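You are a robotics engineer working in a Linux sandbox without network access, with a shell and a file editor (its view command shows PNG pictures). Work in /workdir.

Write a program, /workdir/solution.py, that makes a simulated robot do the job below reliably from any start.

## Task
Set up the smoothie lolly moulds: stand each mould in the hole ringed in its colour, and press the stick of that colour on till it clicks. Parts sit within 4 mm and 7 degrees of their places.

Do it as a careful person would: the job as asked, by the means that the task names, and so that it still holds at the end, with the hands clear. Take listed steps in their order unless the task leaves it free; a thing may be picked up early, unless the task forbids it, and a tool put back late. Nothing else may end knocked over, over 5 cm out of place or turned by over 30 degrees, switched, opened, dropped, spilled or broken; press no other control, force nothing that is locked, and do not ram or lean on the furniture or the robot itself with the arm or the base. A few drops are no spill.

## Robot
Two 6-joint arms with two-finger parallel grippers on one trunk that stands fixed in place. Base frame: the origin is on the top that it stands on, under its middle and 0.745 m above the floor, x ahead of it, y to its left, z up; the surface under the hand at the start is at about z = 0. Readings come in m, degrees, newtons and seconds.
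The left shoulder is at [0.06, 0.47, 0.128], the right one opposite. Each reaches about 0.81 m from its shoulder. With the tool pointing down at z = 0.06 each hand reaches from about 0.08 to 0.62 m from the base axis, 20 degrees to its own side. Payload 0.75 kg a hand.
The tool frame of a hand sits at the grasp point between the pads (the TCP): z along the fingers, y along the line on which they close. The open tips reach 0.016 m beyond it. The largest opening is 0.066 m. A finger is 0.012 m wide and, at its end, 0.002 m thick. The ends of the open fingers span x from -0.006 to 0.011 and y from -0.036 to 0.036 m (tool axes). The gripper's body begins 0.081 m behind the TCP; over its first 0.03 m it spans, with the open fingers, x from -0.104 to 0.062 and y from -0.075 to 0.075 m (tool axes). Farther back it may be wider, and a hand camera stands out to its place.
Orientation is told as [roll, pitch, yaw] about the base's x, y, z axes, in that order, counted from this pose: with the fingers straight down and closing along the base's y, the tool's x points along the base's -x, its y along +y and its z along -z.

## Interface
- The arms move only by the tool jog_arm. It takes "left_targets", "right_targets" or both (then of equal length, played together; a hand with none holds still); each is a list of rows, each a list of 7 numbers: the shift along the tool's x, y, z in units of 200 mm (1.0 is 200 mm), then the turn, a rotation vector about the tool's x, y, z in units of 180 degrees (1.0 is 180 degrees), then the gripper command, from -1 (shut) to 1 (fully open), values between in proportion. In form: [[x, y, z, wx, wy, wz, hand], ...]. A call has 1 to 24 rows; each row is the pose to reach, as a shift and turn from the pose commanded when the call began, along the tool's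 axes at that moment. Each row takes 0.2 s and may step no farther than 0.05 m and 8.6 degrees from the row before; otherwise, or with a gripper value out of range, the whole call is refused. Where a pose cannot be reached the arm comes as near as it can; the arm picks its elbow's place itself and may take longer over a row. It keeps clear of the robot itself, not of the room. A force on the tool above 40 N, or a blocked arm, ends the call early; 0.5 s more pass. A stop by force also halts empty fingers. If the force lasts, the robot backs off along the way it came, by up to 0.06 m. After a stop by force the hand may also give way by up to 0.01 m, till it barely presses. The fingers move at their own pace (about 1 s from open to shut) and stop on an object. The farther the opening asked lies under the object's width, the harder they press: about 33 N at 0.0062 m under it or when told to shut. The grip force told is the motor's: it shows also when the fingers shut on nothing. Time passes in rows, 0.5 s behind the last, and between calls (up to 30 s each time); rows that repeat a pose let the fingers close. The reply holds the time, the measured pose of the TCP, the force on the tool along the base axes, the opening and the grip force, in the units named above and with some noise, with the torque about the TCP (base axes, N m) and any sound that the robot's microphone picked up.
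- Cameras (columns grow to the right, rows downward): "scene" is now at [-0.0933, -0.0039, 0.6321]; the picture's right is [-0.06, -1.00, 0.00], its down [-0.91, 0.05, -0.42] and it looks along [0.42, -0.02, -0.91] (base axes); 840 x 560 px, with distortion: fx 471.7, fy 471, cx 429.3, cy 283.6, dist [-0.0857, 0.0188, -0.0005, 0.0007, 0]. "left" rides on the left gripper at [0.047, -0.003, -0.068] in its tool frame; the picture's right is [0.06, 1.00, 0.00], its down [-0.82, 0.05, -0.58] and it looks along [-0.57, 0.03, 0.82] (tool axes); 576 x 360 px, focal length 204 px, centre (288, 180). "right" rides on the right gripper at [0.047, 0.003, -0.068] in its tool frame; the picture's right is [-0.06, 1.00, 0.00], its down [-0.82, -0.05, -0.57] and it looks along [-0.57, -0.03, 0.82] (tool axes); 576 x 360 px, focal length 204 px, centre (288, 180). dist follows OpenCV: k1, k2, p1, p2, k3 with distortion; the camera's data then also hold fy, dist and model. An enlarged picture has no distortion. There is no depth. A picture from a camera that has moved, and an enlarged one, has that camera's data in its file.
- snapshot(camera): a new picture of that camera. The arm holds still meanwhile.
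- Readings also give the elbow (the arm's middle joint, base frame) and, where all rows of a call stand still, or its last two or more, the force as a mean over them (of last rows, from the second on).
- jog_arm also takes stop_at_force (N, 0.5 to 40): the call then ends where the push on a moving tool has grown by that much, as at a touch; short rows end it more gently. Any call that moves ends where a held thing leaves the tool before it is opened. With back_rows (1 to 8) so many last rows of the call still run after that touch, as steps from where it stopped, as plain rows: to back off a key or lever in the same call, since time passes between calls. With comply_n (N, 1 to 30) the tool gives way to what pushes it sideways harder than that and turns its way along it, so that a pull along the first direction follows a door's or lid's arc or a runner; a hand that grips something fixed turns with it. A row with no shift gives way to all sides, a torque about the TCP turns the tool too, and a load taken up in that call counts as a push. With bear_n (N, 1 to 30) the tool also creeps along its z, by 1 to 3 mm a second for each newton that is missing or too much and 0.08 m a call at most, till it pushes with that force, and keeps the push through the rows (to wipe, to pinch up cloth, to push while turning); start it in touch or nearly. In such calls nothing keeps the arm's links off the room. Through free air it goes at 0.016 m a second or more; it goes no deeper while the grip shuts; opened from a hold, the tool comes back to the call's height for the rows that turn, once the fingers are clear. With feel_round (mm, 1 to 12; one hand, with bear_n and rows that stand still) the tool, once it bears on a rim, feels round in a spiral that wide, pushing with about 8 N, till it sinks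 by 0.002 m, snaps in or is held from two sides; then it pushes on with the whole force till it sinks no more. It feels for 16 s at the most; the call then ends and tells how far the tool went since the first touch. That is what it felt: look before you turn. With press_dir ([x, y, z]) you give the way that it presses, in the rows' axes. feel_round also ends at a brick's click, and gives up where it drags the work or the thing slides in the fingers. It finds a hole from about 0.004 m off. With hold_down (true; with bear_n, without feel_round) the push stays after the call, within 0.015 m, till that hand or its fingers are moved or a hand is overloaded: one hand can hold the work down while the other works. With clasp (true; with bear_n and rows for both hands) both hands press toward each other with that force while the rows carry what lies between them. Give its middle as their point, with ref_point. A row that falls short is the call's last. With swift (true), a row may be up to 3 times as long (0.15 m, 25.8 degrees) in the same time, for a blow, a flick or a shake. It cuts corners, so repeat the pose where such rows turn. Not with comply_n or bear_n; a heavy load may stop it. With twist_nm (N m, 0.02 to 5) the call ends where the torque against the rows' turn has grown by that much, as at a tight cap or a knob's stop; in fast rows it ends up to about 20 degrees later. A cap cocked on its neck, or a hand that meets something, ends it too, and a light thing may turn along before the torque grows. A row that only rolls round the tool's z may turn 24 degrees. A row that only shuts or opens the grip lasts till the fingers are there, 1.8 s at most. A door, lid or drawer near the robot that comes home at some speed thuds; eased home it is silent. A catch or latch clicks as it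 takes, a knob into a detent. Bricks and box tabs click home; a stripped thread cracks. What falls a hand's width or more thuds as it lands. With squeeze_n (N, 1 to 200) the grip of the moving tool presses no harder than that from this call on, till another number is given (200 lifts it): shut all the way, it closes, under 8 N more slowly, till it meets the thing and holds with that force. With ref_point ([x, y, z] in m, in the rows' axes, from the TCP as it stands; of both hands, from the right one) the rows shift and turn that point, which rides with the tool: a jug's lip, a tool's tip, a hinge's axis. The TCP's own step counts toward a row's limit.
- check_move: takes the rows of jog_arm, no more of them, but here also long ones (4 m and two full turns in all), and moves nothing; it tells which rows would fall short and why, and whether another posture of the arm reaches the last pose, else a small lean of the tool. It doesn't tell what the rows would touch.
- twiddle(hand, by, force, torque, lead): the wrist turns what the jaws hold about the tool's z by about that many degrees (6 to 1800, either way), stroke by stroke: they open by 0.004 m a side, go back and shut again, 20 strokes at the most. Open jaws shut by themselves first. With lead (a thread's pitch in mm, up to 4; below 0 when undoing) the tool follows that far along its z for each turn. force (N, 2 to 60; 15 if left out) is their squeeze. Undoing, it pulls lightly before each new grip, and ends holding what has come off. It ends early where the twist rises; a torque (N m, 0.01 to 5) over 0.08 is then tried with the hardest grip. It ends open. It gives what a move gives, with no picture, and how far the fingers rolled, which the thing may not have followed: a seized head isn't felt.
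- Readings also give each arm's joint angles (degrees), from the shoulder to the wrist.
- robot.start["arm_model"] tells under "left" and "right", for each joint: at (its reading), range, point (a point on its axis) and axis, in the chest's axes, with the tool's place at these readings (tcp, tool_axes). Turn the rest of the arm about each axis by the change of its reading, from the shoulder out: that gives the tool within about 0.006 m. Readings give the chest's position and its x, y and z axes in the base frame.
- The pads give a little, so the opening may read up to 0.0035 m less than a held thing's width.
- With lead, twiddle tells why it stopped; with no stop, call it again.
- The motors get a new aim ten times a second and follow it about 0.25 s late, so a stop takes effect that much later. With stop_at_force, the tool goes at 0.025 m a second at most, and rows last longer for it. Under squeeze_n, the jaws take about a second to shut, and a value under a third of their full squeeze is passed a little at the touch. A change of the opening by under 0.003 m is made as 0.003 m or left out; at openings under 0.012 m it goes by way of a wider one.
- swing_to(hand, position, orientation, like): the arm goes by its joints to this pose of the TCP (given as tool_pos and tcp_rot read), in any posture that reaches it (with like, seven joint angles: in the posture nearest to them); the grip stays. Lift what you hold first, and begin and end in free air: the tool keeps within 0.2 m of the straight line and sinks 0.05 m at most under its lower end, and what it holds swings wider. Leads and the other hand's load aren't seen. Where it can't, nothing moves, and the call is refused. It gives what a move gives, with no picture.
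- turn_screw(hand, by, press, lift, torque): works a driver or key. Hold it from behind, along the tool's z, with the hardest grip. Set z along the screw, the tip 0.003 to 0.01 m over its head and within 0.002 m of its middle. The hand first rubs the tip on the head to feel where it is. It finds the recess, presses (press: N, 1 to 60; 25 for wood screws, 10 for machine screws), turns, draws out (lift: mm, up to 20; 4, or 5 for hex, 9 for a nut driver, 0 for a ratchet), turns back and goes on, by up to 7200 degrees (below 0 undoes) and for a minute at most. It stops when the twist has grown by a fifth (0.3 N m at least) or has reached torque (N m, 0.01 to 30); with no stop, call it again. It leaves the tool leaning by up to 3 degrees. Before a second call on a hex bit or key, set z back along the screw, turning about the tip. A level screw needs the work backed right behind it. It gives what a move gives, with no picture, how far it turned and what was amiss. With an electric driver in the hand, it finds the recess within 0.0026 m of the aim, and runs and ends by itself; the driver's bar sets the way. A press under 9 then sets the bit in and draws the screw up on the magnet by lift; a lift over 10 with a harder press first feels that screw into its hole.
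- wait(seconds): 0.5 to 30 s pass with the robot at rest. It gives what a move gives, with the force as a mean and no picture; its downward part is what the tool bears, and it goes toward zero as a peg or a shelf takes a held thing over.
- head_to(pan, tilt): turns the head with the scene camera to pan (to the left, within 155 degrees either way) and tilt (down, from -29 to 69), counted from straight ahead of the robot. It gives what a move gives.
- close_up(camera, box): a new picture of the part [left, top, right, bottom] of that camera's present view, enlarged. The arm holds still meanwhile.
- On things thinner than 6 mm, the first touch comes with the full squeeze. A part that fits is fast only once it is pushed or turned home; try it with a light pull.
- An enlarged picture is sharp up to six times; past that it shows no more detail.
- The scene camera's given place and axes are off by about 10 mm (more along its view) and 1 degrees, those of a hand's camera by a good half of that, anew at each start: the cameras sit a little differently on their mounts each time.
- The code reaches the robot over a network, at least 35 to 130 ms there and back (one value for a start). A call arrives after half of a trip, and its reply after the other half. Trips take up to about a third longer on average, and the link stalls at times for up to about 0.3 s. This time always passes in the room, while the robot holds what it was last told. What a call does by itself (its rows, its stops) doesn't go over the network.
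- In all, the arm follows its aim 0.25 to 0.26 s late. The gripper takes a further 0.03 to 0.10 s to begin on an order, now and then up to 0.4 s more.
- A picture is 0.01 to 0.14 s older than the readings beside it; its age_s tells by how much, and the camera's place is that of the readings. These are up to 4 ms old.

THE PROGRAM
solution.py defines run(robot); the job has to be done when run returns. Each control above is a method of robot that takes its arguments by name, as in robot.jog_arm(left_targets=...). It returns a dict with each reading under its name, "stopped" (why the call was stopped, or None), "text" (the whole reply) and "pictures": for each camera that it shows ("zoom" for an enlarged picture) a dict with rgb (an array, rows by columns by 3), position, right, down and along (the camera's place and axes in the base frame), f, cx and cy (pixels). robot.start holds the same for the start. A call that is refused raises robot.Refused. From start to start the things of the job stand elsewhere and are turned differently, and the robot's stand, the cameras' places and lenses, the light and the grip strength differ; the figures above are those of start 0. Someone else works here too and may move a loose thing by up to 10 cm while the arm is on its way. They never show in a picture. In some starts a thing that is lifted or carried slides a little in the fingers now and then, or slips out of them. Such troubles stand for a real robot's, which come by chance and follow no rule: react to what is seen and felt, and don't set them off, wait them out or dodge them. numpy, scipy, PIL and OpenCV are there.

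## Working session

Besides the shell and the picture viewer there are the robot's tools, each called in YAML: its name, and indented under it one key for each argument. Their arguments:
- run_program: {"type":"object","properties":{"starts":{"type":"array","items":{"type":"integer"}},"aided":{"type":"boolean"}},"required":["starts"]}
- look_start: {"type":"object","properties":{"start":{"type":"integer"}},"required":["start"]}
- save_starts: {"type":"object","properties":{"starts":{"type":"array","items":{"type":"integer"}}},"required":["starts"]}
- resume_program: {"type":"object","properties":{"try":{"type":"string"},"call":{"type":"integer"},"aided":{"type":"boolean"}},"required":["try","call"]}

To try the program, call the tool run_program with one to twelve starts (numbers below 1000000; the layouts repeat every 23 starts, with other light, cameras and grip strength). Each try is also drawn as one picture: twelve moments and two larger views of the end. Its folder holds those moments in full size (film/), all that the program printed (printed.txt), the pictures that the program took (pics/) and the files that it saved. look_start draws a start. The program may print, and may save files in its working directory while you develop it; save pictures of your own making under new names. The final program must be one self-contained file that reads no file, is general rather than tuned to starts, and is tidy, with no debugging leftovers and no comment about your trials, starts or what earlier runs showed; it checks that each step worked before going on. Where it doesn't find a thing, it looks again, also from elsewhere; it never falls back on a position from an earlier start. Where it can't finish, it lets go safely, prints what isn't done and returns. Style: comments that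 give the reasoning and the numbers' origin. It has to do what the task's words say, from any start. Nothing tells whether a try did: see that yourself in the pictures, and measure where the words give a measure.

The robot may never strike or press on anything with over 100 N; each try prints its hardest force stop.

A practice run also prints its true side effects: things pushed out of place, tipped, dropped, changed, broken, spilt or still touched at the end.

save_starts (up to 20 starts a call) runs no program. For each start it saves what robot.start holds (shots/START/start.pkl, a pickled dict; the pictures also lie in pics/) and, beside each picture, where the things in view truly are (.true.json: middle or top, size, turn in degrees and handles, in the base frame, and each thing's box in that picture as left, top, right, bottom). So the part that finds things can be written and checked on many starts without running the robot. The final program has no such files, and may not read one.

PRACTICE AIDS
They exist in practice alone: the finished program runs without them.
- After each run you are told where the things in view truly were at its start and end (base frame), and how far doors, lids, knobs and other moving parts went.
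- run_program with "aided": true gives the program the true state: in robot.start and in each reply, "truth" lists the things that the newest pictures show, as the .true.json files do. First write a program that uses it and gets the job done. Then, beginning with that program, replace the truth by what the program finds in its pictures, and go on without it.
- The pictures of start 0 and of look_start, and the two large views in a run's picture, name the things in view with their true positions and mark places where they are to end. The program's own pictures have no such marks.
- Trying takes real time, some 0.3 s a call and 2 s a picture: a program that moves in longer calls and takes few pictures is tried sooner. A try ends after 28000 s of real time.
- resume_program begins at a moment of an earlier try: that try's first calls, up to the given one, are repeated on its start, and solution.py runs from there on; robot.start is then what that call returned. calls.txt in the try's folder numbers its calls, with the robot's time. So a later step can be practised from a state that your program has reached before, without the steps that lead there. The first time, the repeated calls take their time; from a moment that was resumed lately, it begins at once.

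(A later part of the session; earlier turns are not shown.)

View /tmp/show.png

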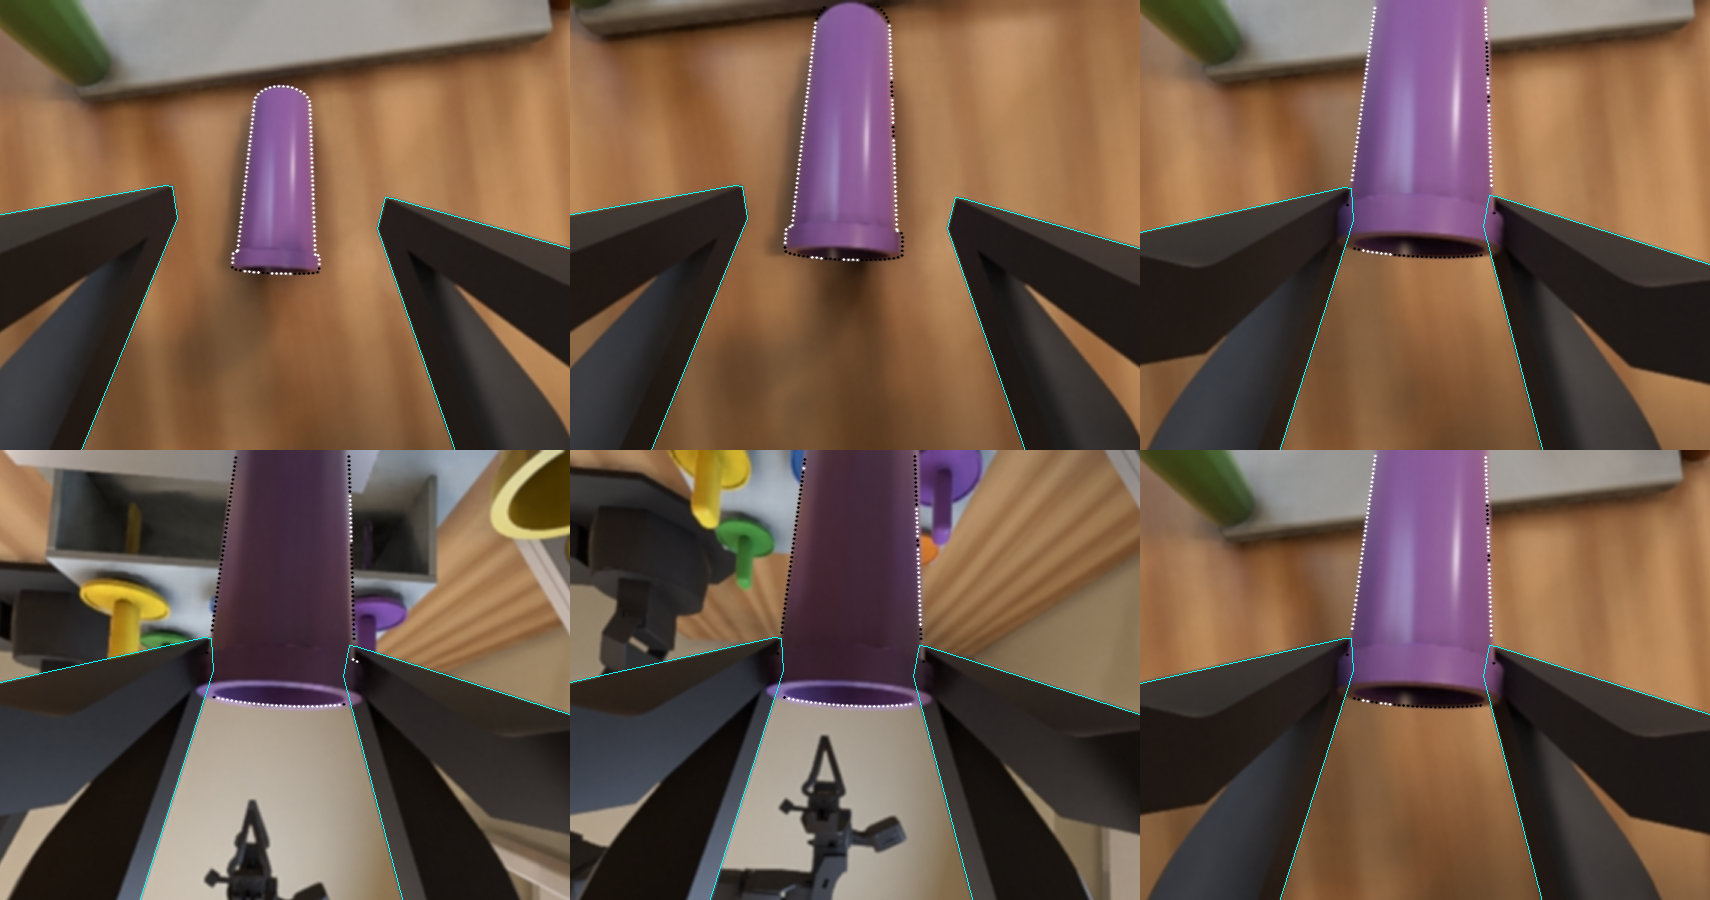

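```bash
cd /workdir; wc -l src/*.py dev/*.py | tail -50; cat src/a_base.py src/b_things.py
```

```text
   254 src/f_scene.py
   273 src/g_plan.py
   209 src/h_job.py
   126 src/i_job.py
    11 dev/b1.py
    29 dev/bench.py
     5 dev/build.py
    16 dev/c1.py
    12 dev/c10.py
    28 dev/c11.py
    18 dev/c12.py
    12 dev/c13.py
    20 dev/c2.py
    14 dev/c3.py
    24 dev/c4.py
    38 dev/c5.py
    26 dev/c6.py
     5 dev/c7.py
    12 dev/c8.py
    52 dev/c9.py
    29 dev/cases.py
     8 dev/d1.py
    25 dev/d2.py
    18 dev/d3.py
    15 dev/d4.py
    12 dev/d5.py
    12 dev/d6.py
     8 dev/d7.py
    20 dev/d8.py
    18 dev/d9.py
     2 dev/ed.py
    21 dev/ex.py
    74 dev/fit0.py
    41 dev/geo.py
    97 dev/hooks.py
    51 dev/load.py
    17 dev/mont.py
     9 dev/plot.py
    37 dev/shape.py
     6 dev/shape2.py
    18 dev/shape3.py
    27 dev/shape4.py
    11 dev/show.py
    18 dev/stiff.py
    42 dev/t_plan.py
    16 dev/t_relay.py
    30 dev/t_scene.py
    11 dev/tile.py
     6 dev/x_off.py
  2769 total
import collections
import itertools
import math
import re

import cv2
import numpy as np
from scipy.optimize import least_squares, linear_sum_assignment
from scipy.spatial.transform import Rotation


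# --------------------------------------------------------------------------
# Poses are 4 x 4 matrices; a_b takes coordinates in frame b to frame a.
# --------------------------------------------------------------------------

UP = np.array([0.0, 0.0, 1.0])


def frame(rot=None, pos=(0.0, 0.0, 0.0)):
    pose = np.eye(4)
    if rot is not None:
        pose[:3, :3] = rot
    pose[:3, 3] = pos
    return pose


def inverse(pose):
    return frame(pose[:3, :3].T, -pose[:3, :3].T @ pose[:3, 3])


def apply(pose, points):
    return np.asarray(points) @ pose[:3, :3].T + pose[:3, 3]


def turn(vector):
    """The rotation matrix of a rotation vector (radians)."""
    return cv2.Rodrigues(np.asarray(vector, float).reshape(3, 1))[0]


def turn_vector(rot):
    return Rotation.from_matrix(rot).as_rotvec()


def unit(vector):
    return np.asarray(vector, float) / max(np.linalg.norm(vector), 1e-12)


def angle_between(a, b):
    return math.degrees(math.acos(np.clip(unit(a) @ unit(b), -1.0, 1.0)))


def swing(a, b):
    """The smallest rotation that takes direction a to direction b."""
    axis = np.cross(a, b)
    if np.linalg.norm(axis) < 1e-9:
        axis = np.cross(a, [0.6, 0.8, 0.0])
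    return turn(unit(axis) * math.radians(angle_between(a, b)))


def yawed(degrees):
    return turn(UP * math.radians(degrees))


def shifted(pose, shift):
    return frame(pose[:3, :3], pose[:3, 3] + shift)


def circle(radius, z, count=48):
    a = np.arange(count) * 2 * math.pi / count
    return np.c_[radius * np.cos(a), radius * np.sin(a), np.full(count, z)]


# --------------------------------------------------------------------------
# The things of the job. Sizes are in metres, measured in enlarged pictures.
# --------------------------------------------------------------------------

BOARD_TOP = 0.012
BOARD_HALF = (0.13, 0.31)
LEAFLET_HALF_WIDTH, LEAFLET_LENGTH, LEAFLET_LEAN = 0.21, 0.303, 29.2
STAND_TOP, STAND_FLOOR = 0.062, 0.018
STAND_HALF = (0.070, 0.106)
HOLE_PITCH = 0.068
RING_RADIUS = 0.0255

MOULD_LENGTH = 0.086
COLLAR_RADIUS, COLLAR_HEIGHT = 0.0212, 0.007
NECK_RADIUS, FOOT_RADIUS, MOUTH_RADIUS = 0.0192, 0.0143, 0.017

TRAY_RADIUS, TRAY_HEIGHT = 0.0245, 0.0035
HANDLE_HALF, HANDLE_TOP = (0.0055, 0.0085), 0.045
PLUG_RADIUS, PLUG_DEPTH = 0.0165, 0.0067
BLADE_HALF, BLADE_DEPTH = (0.0015, 0.006), 0.061
RACK_TOP, RACK_MARGIN = 0.077, 0.032


def box_distance(points, centre, half):
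    beyond = np.abs(points - centre) - half
    return np.linalg.norm(np.maximum(beyond, 0), axis=1) + np.minimum(beyond.max(axis=1), 0)


def cone_distance(points, low, high, low_radius, high_radius):
    z = points[:, 2]
    radial = np.hypot(points[:, 0], points[:, 1]) - np.interp(z, (low, high), (low_radius, high_radius))
    axial = np.maximum(low - z, z - high)
    return np.hypot(np.maximum(radial, 0), np.maximum(axial, 0)) + np.minimum(np.maximum(radial, axial), 0)


def room(points, things, enough=0.03):
    """Each point's distance to the nearest of the things, up to what is enough."""
    enough = np.broadcast_to(enough, len(points))[:, None]
    distance = enough[:, 0].copy()
    for thing in things:
        local = (points - thing.pose[:3, 3]) @ thing.pose[:3, :3]
        near = ((local > thing.bounds[0] - enough) & (local < thing.bounds[1] + enough)).all(axis=1)
        if near.any():
            distance[near] = np.minimum(distance[near], thing.distance(local[near]))
    return distance


def rounded_bar(half, low, high, radius):
    """Corner points of a bar along z whose long edges and top are rounded."""
    points = []
    for z, shrink in ((low, 0), (high - radius, 0), (high - 0.3 * radius, 0.3 * radius), (high, radius)):
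        arc = circle(radius - shrink, z, 16)
        side = np.sign(circle(1, 0, 16) + circle(1, 0, 16)[np.r_[1:16, 0]])
        points.append(arc + side * [half[0] - radius, half[1] - radius, 0])
    return np.vstack(points)


class Block:
    """A plain box that the hands keep clear of."""

    def __init__(self, pose, low, high):
        self.pose, self.bounds = pose, np.array([low, high])

    def distance(self, local):
        return box_distance(local, self.bounds.mean(axis=0), (self.bounds[1] - self.bounds[0]) / 2)


class Sheet(Block):
    """A block with a pale rectangular face: the drying board or the leaflet."""

    def __init__(self, pose, low, high, face):
        super().__init__(pose, low, high)
        self.face = np.array(face, float)

    def edges(self, view, pose):
        return [silhouette(view, pose, [self.face], "paper", 6.0)]


def board_at(pose):
    """Origin on the table under its middle."""
    x, y = BOARD_HALF
    return Sheet(pose, (-x, -y, -0.02), (x, y, BOARD_TOP),
                 [(i * x, j * y, z) for i in (-1, 1) for j in (-1, 1) for z in (0.004, BOARD_TOP)])


def leaflet_at(pose):
    """Origin in the middle of its lower edge, z up its face, x to its back, where its prop is."""
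    y = LEAFLET_HALF_WIDTH
    return Sheet(pose, (-0.002, -y, -0.1), (0.2, y, LEAFLET_LENGTH),
                 [(0, j * y, z) for j in (-1, 1) for z in (0.003, LEAFLET_LENGTH)])


class Post:
    """An upright round part of the robot that the hands keep clear of."""

    def __init__(self, pose, radius, height):
        self.pose, self.bounds = pose, np.array([[-radius, -radius, 0], [radius, radius, height]])

    def distance(self, local):
        return cone_distance(local, 0, self.bounds[1, 2], self.bounds[1, 0], self.bounds[1, 0])


class Stand(Block):
    """Origin in the middle of the top plate, y along the rows of holes."""

    def __init__(self, pose, holes):
        super().__init__(pose, (-STAND_HALF[0], -STAND_HALF[1], BOARD_TOP - STAND_TOP), STAND_HALF + (0,))
        self.holes = holes

    def edges(self, view, pose):
        return [silhouette(view, pose, [circle(RING_RADIUS, 0) + hole], colour, 4.0)
                for colour, hole in self.holes.items()]


class Part:
    """A mould or a stick. Its pose is None while it is not known."""

    kind = None

    def __init__(self, colour, pose):
        self.colour, self.pose = colour, pose

    def __str__(self):
        return f"{self.colour} {self.kind}"


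class Mould(Part):
    """Origin in the middle of the mouth, z out of the mouth."""

    kind, squeeze = "mould", 20

    def __init__(self, colour, pose=None):
        super().__init__(colour, pose)
        self.bounds = np.array([[-COLLAR_RADIUS, -COLLAR_RADIUS, -MOULD_LENGTH], [COLLAR_RADIUS, COLLAR_RADIUS, 0]])
        self.pieces = [np.vstack([circle(COLLAR_RADIUS, 0), circle(COLLAR_RADIUS, -COLLAR_HEIGHT)]),
                       np.vstack([circle(NECK_RADIUS, -COLLAR_HEIGHT), circle(FOOT_RADIUS, -MOULD_LENGTH)])]

    # Ways to rest on a level surface: the axis's angle from upright and the origin's height.
    # On its side it lies on its collar and its foot, so the taper lifts the mouth by 5 degrees.
    rests = ((0.0, MOULD_LENGTH), (85.0, COLLAR_RADIUS + 0.0004))
    middle = np.array([0, 0, -0.04])
    grips = ((-0.006, 0.042), (-0.035, 0.035), (-0.06, 0.031))  # places along the axis and widths; the collar is best

    def distance(self, local):
        return cone_distance(local, -MOULD_LENGTH, 0, FOOT_RADIUS, COLLAR_RADIUS + 0.0005)

    def edges(self, view, pose):
        edges = [silhouette(view, pose, self.pieces, self.colour)]
        edges[0].glossy = True
        if angle_between(view.pose[:3, 3] - pose[:3, 3], pose[:3, 2]) < 72:
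            points, normals, _ = rim_of(view, apply(pose, circle(MOUTH_RADIUS, 0)), 3.0)
            edges.append(Edge(points, -normals, self.colour, shade=True))
        return edges


class Stick(Part):
    """Origin under the middle of the drip tray, z along the handle, x across its broad faces."""

    kind, squeeze = "stick", 200

    def __init__(self, colour, pose=None):
        super().__init__(colour, pose)
        self.clicked = False
        self.bounds = np.array([[-TRAY_RADIUS, -TRAY_RADIUS, -BLADE_DEPTH], [TRAY_RADIUS, TRAY_RADIUS, HANDLE_TOP]])
        self.pieces = [np.vstack([circle(TRAY_RADIUS, 0), circle(TRAY_RADIUS, TRAY_HEIGHT)]),
                       rounded_bar(HANDLE_HALF, TRAY_HEIGHT, HANDLE_TOP, 0.0035),
                       np.vstack([circle(PLUG_RADIUS, 0, 24), circle(PLUG_RADIUS, -PLUG_DEPTH, 24)]),
                       rounded_bar(BLADE_HALF, PLUG_DEPTH, BLADE_DEPTH, 0.001) * [1, 1, -1]]

    # It hangs in a socket on its plug, or lies on the tray's rim and on its handle or its blade.
    rests = ((0.0, PLUG_DEPTH), (114.0, TRAY_RADIUS * 0.93), (69.0, TRAY_RADIUS * 0.93))
    middle = np.array([0, 0, 0.008])
    grips = ((0.023, 0.017),)  # so low on the handle that the fingertips end 3 mm over the tray

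    def distance(self, local):
        return np.minimum.reduce([
            cone_distance(local, 0, TRAY_HEIGHT, TRAY_RADIUS, TRAY_RADIUS),
            box_distance(local, (0, 0, HANDLE_TOP / 2), HANDLE_HALF + (HANDLE_TOP / 2,)),
            box_distance(local, (0, 0, -BLADE_DEPTH / 2), BLADE_HALF + (BLADE_DEPTH / 2,))])

    def edges(self, view, pose):
        sunk = pose[2, 2] > 0.9 and pose[2, 3] < 0.115  # plug and blade are in the rack or in a mould
        return [silhouette(view, pose, self.pieces[:2] if sunk else self.pieces, self.colour)]


class Fingers:
    """The open fingertips as the hand's camera sees them, in the tool's frame."""

    def __init__(self, opening):
        # Per finger: the flank's ridge, the end of the tip, and the far edge of the gripping face.
        near, far = np.array([0.0077, opening / 2, 0.0163]), np.array([-0.0021, opening / 2, 0.0163])
        ridge, face = np.array([0.205, 0.424, -1]), np.array([-0.356, 0.097, -1])
        corner = near + [0, 0.002, 0]
        lines = [np.linspace(corner + 0.002 * ridge, corner + 0.028 * ridge, 24),
                 np.linspace(0.85 * near + 0.15 * far, 0.15 * near + 0.85 * far, 8),
                 np.linspace(far + 0.002 * face, far + 0.04 * face, 24)]
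        body = np.array([near, far, corner, corner + 0.065 * ridge, far + 0.07 * face,
                         corner + 0.065 * ridge + [-0.03, 0.05, 0]])
        self.lines = lines + [line * [1, -1, 1] for line in lines]
        self.bodies = [body, body * [1, -1, 1]]

    def edges(self, view, pose):
        normals = []
        for line, side in zip(self.lines, (1, -1, -1, -1, 1, 1)):
            ends = view.project(apply(pose, line[[0, -1]]))
            normals.append(np.tile(unit(ends[1] - ends[0])[::-1] * [side, -side], (len(line), 1)))
        return [Edge(apply(pose, np.vstack(self.lines)), np.vstack(normals), "dark")]
```

```bash
cd /workdir; cat src/c_kin.py src/d_vision.py
```

```text
# --------------------------------------------------------------------------
# The arm's geometry, from robot.start["arm_model"].
# --------------------------------------------------------------------------

def angle_about(axis, a, b):
    """The turn about the axis, in degrees, that takes a to the side of b."""
    sine = (axis[0] * (a[1] * b[2] - a[2] * b[1]) + axis[1] * (a[2] * b[0] - a[0] * b[2])
            + axis[2] * (a[0] * b[1] - a[1] * b[0]))
    return math.degrees(math.atan2(sine, a @ b - (a @ axis) * (b @ axis)))


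class Chain:
    """Forward and inverse kinematics of one arm, in degrees."""

    def __init__(self, model, chest):
        self.used = [i for i, axis in enumerate(model["axis"]) if np.linalg.norm(axis) > 0.5]
        self.at = np.array(model["at"])[self.used]
        self.limits = np.array(model["range"])[self.used]
        self.points = apply(chest, np.array(model["point"])[self.used])
        self.axes = np.array([chest[:3, :3] @ unit(model["axis"][i]) for i in self.used])
        u, _, v = np.linalg.svd(np.array(model["tool_axes"]).T)
        self.tool = chest @ frame(u @ v, model["tcp"])

    def turned(self, joint, degrees):
        return turn(self.axes[joint] * math.radians(degrees))

    def forward(self, joints):
        """The tool's pose, and each joint's point and axis."""
        pose = np.eye(4)
        points, axes = np.empty((6, 3)), np.empty((6, 3))
        for i, change in enumerate(joints - self.at):
            points[i], axes[i] = apply(pose, self.points[i]), pose[:3, :3] @ self.axes[i]
            rot = self.turned(i, change)
            pose = pose @ frame(rot, self.points[i] - rot @ self.points[i])
        return pose @ self.tool, points, axes

    def pose(self, joints):
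        return self.forward(joints)[0]

    def solve(self, target):
        """The joints for a pose, elbow up and wrist bent down as at the start; None if out of reach.

        The last three axes meet in the wrist, so its place fixes the first three joints.
        """
        shoulder, elbow, wrist = self.points[[1, 2, 4]]
        motion = target @ inverse(self.tool)
        goal = apply(motion, wrist) - shoulder
        upper, fore = elbow - shoulder, wrist - elbow
        cosine = (goal @ goal - upper @ upper - fore @ fore) / (2 * math.sqrt((upper @ upper) * (fore @ fore)))
        if abs(cosine) >= 1:
            return None
        bend = angle_about(self.axes[2], upper, fore)
        waist = angle_about(self.axes[0], wrist - shoulder, goal)
        fold = math.copysign(math.degrees(math.acos(cosine)), bend) - bend
        first, third = self.turned(0, waist), self.turned(2, fold)
        lift = angle_about(self.axes[1], upper + third @ fore, first.T @ goal)
        rest = (first @ self.turned(1, lift) @ third).T @ motion[:3, :3]
        roll_axis, pitch_axis, spin_axis = self.axes[3:]
        pointing = rest @ spin_axis
        pitch = angle_between(roll_axis, pointing) - angle_about(pitch_axis, roll_axis, spin_axis)
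        fifth = self.turned(4, pitch)
        roll = angle_about(roll_axis, fifth @ spin_axis, pointing)
        spin = angle_about(spin_axis, pitch_axis, (self.turned(3, roll) @ fifth).T @ rest @ pitch_axis)
        return (self.at + [waist, lift, fold, roll, pitch, spin] + 180) % 360 - 180


# --------------------------------------------------------------------------
# Seeing: a thing's known outline is laid over a picture and moved until it
# lies on the colour edges. That gives its pose without any depth picture.
# --------------------------------------------------------------------------

# Each plastic lies on one ray in the plane of log colour ratios, whatever the
# shading. Per colour: the ray's angle, how sharply it is told from its
# neighbours, and the chroma at which it counts not at all and in full. Orange
# shares its ray with wood and differs by chroma alone.
PLASTICS = {
    "purple": (305, 0.8, 0.05, 0.30),
    "blue": (236, 1.2, 0.12, 0.45),
    "green": (142, 0.8, 0.05, 0.35),
    "yellow": (82, 3.0, 0.10, 0.70),
    "orange": (59, 2.5, 0.10, 1.00),
    "red": (30, 2.0, 0.15, 0.65),
}
COLOURS = list(PLASTICS)  # the order in which the leaflet lists them
TINTS = dict(PLASTICS, dark=(0, 0, 0.15, 0.4), paper=(0, 0, 0.1, 0.35))


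def tintness(rgb, tint):
    """How far each pixel lies along a plastic's ray, or how "dark" or like "paper" it is."""
    log = np.log(rgb + 8)
    if tint == "dark":
        return 0.4 * (5.2 - log.max(axis=-1))
    a = (log[..., 0] - log[..., 1]) * 0.7071
    b = (log[..., 0] + log[..., 1] - 2 * log[..., 2]) * 0.4082
    if tint == "paper":
        return 0.6 - np.hypot(a, b) - np.maximum(4.6 - log[..., 1], 0)
    angle, sharp = TINTS[tint][:2]
    cos, sin = math.cos(math.radians(angle)), math.sin(math.radians(angle))
    along, across = a * cos + b * sin, np.abs(b * cos - a * sin)
    return along - sharp * np.maximum(across - 0.07 * np.abs(along) - 0.02, 0)


def likeness(value, tint):
    """A tintness as a share from 0 (not that tint) to 1 (surely)."""
    none, full = TINTS[tint][2:]
    return np.clip((value - none) / (full - none), 0, 1)


class View:
    """A picture with its lens and the pose of its camera."""

    def __init__(self, picture):
        self.rgb = cv2.GaussianBlur(picture["rgb"].astype(np.float32), (0, 0), 0.8)
        self.height, self.width = self.rgb.shape[:2]
        self.focal = np.array([picture["f"], picture.get("fy", picture["f"])])
        # cx, cy count from the picture's corner, array indices from a pixel's middle.
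        self.centre = np.array([picture["cx"], picture["cy"]]) - 0.5
        self.dist = picture.get("dist")
        u, _, v = np.linalg.svd(np.array([picture["right"], picture["down"], picture["along"]]).T)
        self.told = frame(u @ v, picture["position"])
        self.pose = self.told
        self.blinds = []  # convex polygons of the picture that the fingers cover
        self.gap = None  # the tool's pose, and half the room between the fingers
        self.maps = {}

    def project(self, points):
        local = (points - self.pose[:3, 3]) @ self.pose[:3, :3]
        flat = local[..., :2] / np.maximum(local[..., 2:], 0.004)
        if self.dist is not None:
            k1, k2, p1, p2, k3 = self.dist
            x, y = np.moveaxis(np.clip(flat, -2, 2), -1, 0)
            r = x * x + y * y
            gain = 1 + r * (k1 + r * (k2 + r * k3))
            flat = np.stack([x * gain + 2 * p1 * x * y + p2 * (r + 2 * x * x),
                             y * gain + 2 * p2 * x * y + p1 * (r + 2 * y * y)], -1)
        return flat * self.focal + self.centre

    def point_at(self, pixel, height):
        """Where the ray through a pixel meets the level plane at that height."""
        flat = (np.asarray(pixel, float) - self.centre) / self.focal
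        if self.dist is not None:
            flat = cv2.undistortPoints(flat.reshape(1, 1, 2), np.eye(3), np.array(self.dist))[0, 0]
        ray = self.pose[:3, :3] @ np.r_[flat, 1.0]
        return self.pose[:3, 3] + ray * (height - self.pose[2, 3]) / min(ray[2], -0.05)

    def scale(self, pose):
        """Pixels to the metre at the distance of that pose."""
        return self.focal[0] / max((pose[:3, 3] - self.pose[:3, 3]) @ self.pose[:3, 2], 0.05)

    def shows(self, points):
        """Which points are in the picture and not behind the fingers. Nothing between them is."""
        pixels = self.project(points)
        seen = ((pixels > 3) & (pixels < [self.width - 4, self.height - 4])).all(axis=-1)
        for blind in self.blinds:
            tool, half = self.gap
            seen &= ~within(blind, pixels, 4.0) | (np.abs((points - tool[:3, 3]) @ tool[:3, 1]) < half - 0.002)
        return seen

    def map(self, tint):
        if tint not in self.maps:
            self.maps[tint] = cv2.GaussianBlur(likeness(tintness(self.rgb, tint), tint), (0, 0), 1.0)
        return self.maps[tint]

    def sample(self, tint, pixels):
        index = np.rint(pixels).astype(int)
        return self.map(tint)[np.clip(index[..., 1], 0, self.height - 1),
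                              np.clip(index[..., 0], 0, self.width - 1)]


def hull_of(pixels):
    return cv2.convexHull(pixels.astype(np.float32), returnPoints=False).ravel()


def sides_of(polygon):
    """Lengths and outward normals of a convex polygon's sides."""
    sides = np.roll(polygon, -1, axis=0) - polygon
    lengths = np.maximum(np.linalg.norm(sides, axis=1), 1e-9)
    return lengths, np.c_[sides[:, 1], -sides[:, 0]] / lengths[:, None]


def within(polygon, pixels, margin=0.0):
    normals = sides_of(polygon)[1]
    return (pixels @ normals.T - (polygon * normals).sum(axis=1)).max(axis=-1) < margin


class Edge:
    """Points on one edge of a thing, with normals in the picture that point out of its tint.

    A shade edge has the tint on both sides and is darker where the normals point.
    A glossy one may mirror what is beside it and lose its tint, so any step there counts a little.
    """

    def __init__(self, points, normals, tint, shade=False, glossy=False):
        self.points, self.normals, self.tint, self.shade, self.glossy = points, normals, tint, shade, glossy

    def only(self, keep):
        return Edge(self.points[keep], self.normals[keep], self.tint, self.shade, self.glossy)


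def rim_of(view, points, spacing):
    """Evenly spaced points round the outline of a convex piece, their normals, the outline."""
    pixels = view.project(points)
    order = hull_of(pixels)
    points, polygon = points[order], pixels[order]
    lengths, normals = sides_of(polygon)
    ends = np.cumsum(lengths)
    count = int(np.clip(ends[-1] / spacing, 8, 200))
    along = (np.arange(count) + 0.5) * ends[-1] / count
    side = np.searchsorted(ends, along)
    rest = ((ends[side] - along) / lengths[side])[:, None]
    return points[side] * rest + np.roll(points, -1, axis=0)[side] * (1 - rest), normals[side], polygon


def silhouette(view, pose, pieces, tint, spacing=3.0):
    """The outer edge of a thing that is made of convex pieces."""
    rims = [rim_of(view, apply(pose, piece), spacing) for piece in pieces]
    all_points, all_normals = [], []
    for i, (points, normals, _) in enumerate(rims):
        beside = view.project(points) + 2 * normals
        keep = np.ones(len(points), bool)
        for j, other in enumerate(rims):
            if j != i:
                keep &= ~within(other[2], beside)
        all_points.append(points[keep])
        all_normals.append(normals[keep])
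    return Edge(np.vstack(all_points), np.vstack(all_normals), tint)


SHARP, KNEE, GLOSS = 0.35, 1.5, 0.7


def find_edge(view, edge, pixels, reach):
    """Along each normal: how far off the picture's edge lies, and how clear it is (0 to 1)."""
    steps = np.arange(-reach - 4, reach + 4.01, 0.5)
    grid = pixels[:, None] + edge.normals[:, None] * steps[:, None]
    along = (edge.normals[:, ::-1] * [1.2, -1.2])[:, None]
    rgb = sum(cv2.remap(view.rgb, (grid + side * along).astype(np.float32), None, cv2.INTER_LINEAR,
                        borderMode=cv2.BORDER_REPLICATE) for side in (-1, 0, 1)) / 3
    slope = np.zeros(rgb.shape[:2])
    slope[:, 1:-1] = np.linalg.norm(rgb[:, 2:] - rgb[:, :-2], axis=2)
    value = cv2.blur(np.clip(tintness(rgb, edge.tint), -0.2, TINTS[edge.tint][3] + 0.1), (3, 1))
    inner, outer = np.roll(value, 5, axis=1), np.roll(value, -5, axis=1)
    if edge.shade:
        light = np.log(rgb.sum(axis=2) + 20)
        drop = np.clip((np.roll(light, 4, axis=1) - np.roll(light, -4, axis=1)) / 0.25, 0, 1) * np.clip(outer / 0.1, 0, 1)
    else:
        # Glossy sides mirror the grey board and keep little of their colour, so a small drop counts.
        drop = np.clip((inner - outer) / 0.15, 0, 1) * (1 - 0.5 * likeness(outer, edge.tint))
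        drop *= np.clip(inner / 0.1, 0, 1) * (0.65 + 0.35 * likeness(inner, edge.tint))
    peak = (slope >= np.roll(slope, 1, axis=1)) & (slope > np.roll(slope, -1, axis=1)) & (np.abs(steps) <= reach)
    # An outline is a sharp step; colour that fades over a curved side is not.
    step = np.maximum(slope - SHARP * (np.roll(slope, 6, axis=1) + np.roll(slope, -6, axis=1)), 0)
    tinted = peak * step / (step + KNEE) * drop
    clear = np.maximum(tinted, edge.glossy * GLOSS * peak * step / (step + KNEE))
    best = np.clip(np.argmax(clear * np.exp(-0.5 * (steps / reach) ** 2), axis=1), 1, len(steps) - 2)
    row = np.arange(len(best))
    a, b, c = slope[row, best - 1], slope[row, best], slope[row, best + 1]
    offset = steps[best] + 0.25 * np.clip((a - c) / np.minimum(a - 2 * b + c, -1e-3), -1, 1)
    return offset, clear[row, best], tinted[row, best] > 0.2


def visible_edges(view, thing, pose, others=()):
    """The thing's edges at that pose, without what is off the picture or behind others."""
    edges = [edge.only(view.shows(edge.points)) for edge in thing.edges(view, pose)]
    edges = [edge for edge in edges if len(edge.points)]
    if others and edges:
        points = np.vstack([edge.points for edge in edges])
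        towards = view.pose[:3, 3] - points
        length = np.linalg.norm(towards, axis=1, keepdims=True)
        # Things are at most 0.13 m tall, so only the last 0.16 m of a ray can be blocked.
        rays = points[:, None] + (towards * np.minimum(1, 0.16 / length))[:, None] * np.linspace(0.03, 1, 36)[:, None]
        free = room(rays.reshape(-1, 3), others, 0.002).reshape(len(points), -1).min(axis=1) > 0.0015
        parts = np.split(free, np.cumsum([len(edge.points) for edge in edges])[:-1])
        edges = [edge.only(part) for edge, part in zip(edges, parts) if part.any()]
    return edges


def slide_onto(view, thing, pose, others, reach):
    """Shifts the thing across the picture, by up to the reach, to where its outline has the best contrast."""
    scale = view.scale(pose)
    reach *= scale
    grid = np.linspace(-reach, reach, 2 * int(min(reach / 1.5, 16)) + 1)
    shifts = np.stack(np.meshgrid(grid, grid), -1).reshape(-1, 1, 2)
    total, count = np.zeros(len(shifts)), 0
    for edge in visible_edges(view, thing, pose, others):
        if not edge.shade:
            pixels, out = view.project(edge.points[::2]) + shifts, edge.normals[::2] * max(2.5, reach / 12)
            total += (view.sample(edge.tint, pixels - out) - view.sample(edge.tint, pixels + out)).sum(axis=1)
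            count += len(out)
    best = np.argmax(total * (1 - 0.1 * (shifts[:, 0] ** 2).sum(axis=1) / reach ** 2))
    return shifted(pose, view.pose[:3, :2] @ shifts[best, 0] / scale), total[best] / max(count, 20)


class Fit:
    """A fitted pose, the share of the outline that lay on an edge, and how many points did."""

    def __init__(self, pose, quality, count, information):
        self.pose, self.quality, self.count, self.information = pose, quality, count, information

    def good(self, quality=0.5, count=30):
        return self.quality >= quality and self.count >= count


def fit(views, thing, prior, spread, others=(), start=None, reach=0.006):
    """Robust least squares of the outline on the pictures' edges.

    spread says how far the thing may be from the prior pose: tilt and yaw in
    degrees, level shift and height in metres. Edges are sought within the reach
    at first and ever nearer from then on. An edge point counts as good to
    1.5 pixels only, as neighbours share their errors.
    """
    tilt, yaw, level, height = spread
    stiffness = 1 / np.r_[np.radians([tilt, tilt, yaw]), level, level, height] ** 2
    pose = prior if start is None else start
    reaches = [np.clip(reach * views[-1].scale(pose), 4, 24)]
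    while reaches[-1] > 2:
        reaches.append(max(reaches[-1] * 0.65, 2))
    for reach in reaches + [2]:
        rows, offsets, weights, sure = [np.zeros((0, 6))], [np.zeros(0)], [np.zeros(0)], [np.zeros(0, bool)]
        for view in views:
            for edge in visible_edges(view, thing, pose, others):
                pixels = view.project(edge.points)
                offset, weight, tinted = find_edge(view, edge, pixels, reach)
                moved = view.project(edge.points + 1e-5 * np.eye(3)[:, None])
                gradient = (((moved - pixels) * edge.normals).sum(axis=2) / 1e-5).T
                rows.append(np.c_[np.cross(edge.points - pose[:3, 3], gradient), gradient])
                offsets.append(offset)
                weights.append(weight)
                sure.append(tinted)
        rows, offsets, weights = np.vstack(rows), np.concatenate(offsets), np.concatenate(weights)
        drift = np.r_[turn_vector(pose[:3, :3] @ prior[:3, :3].T), pose[:3, 3] - prior[:3, 3]]
        step = np.zeros(6)
        for scale in (0.6, 0.4, 0.25, 0.25):
            weight = weights / (1 + ((offsets - rows @ step) / (scale * reach)) ** 2) ** 2 / 1.5 ** 2
            information = rows.T @ (rows * weight[:, None])
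            step = np.linalg.solve(information + np.diag(stiffness), rows.T @ (weight * offsets) - stiffness * drift)
        pose = frame(turn(step[:3]) @ pose[:3, :3], pose[:3, 3] + step[3:])
    count = int((np.concatenate(sure) & (np.abs(offsets - rows @ step) < 1.2)).sum())
    return Fit(pose, count / max(len(weights), 1), count, information)
```

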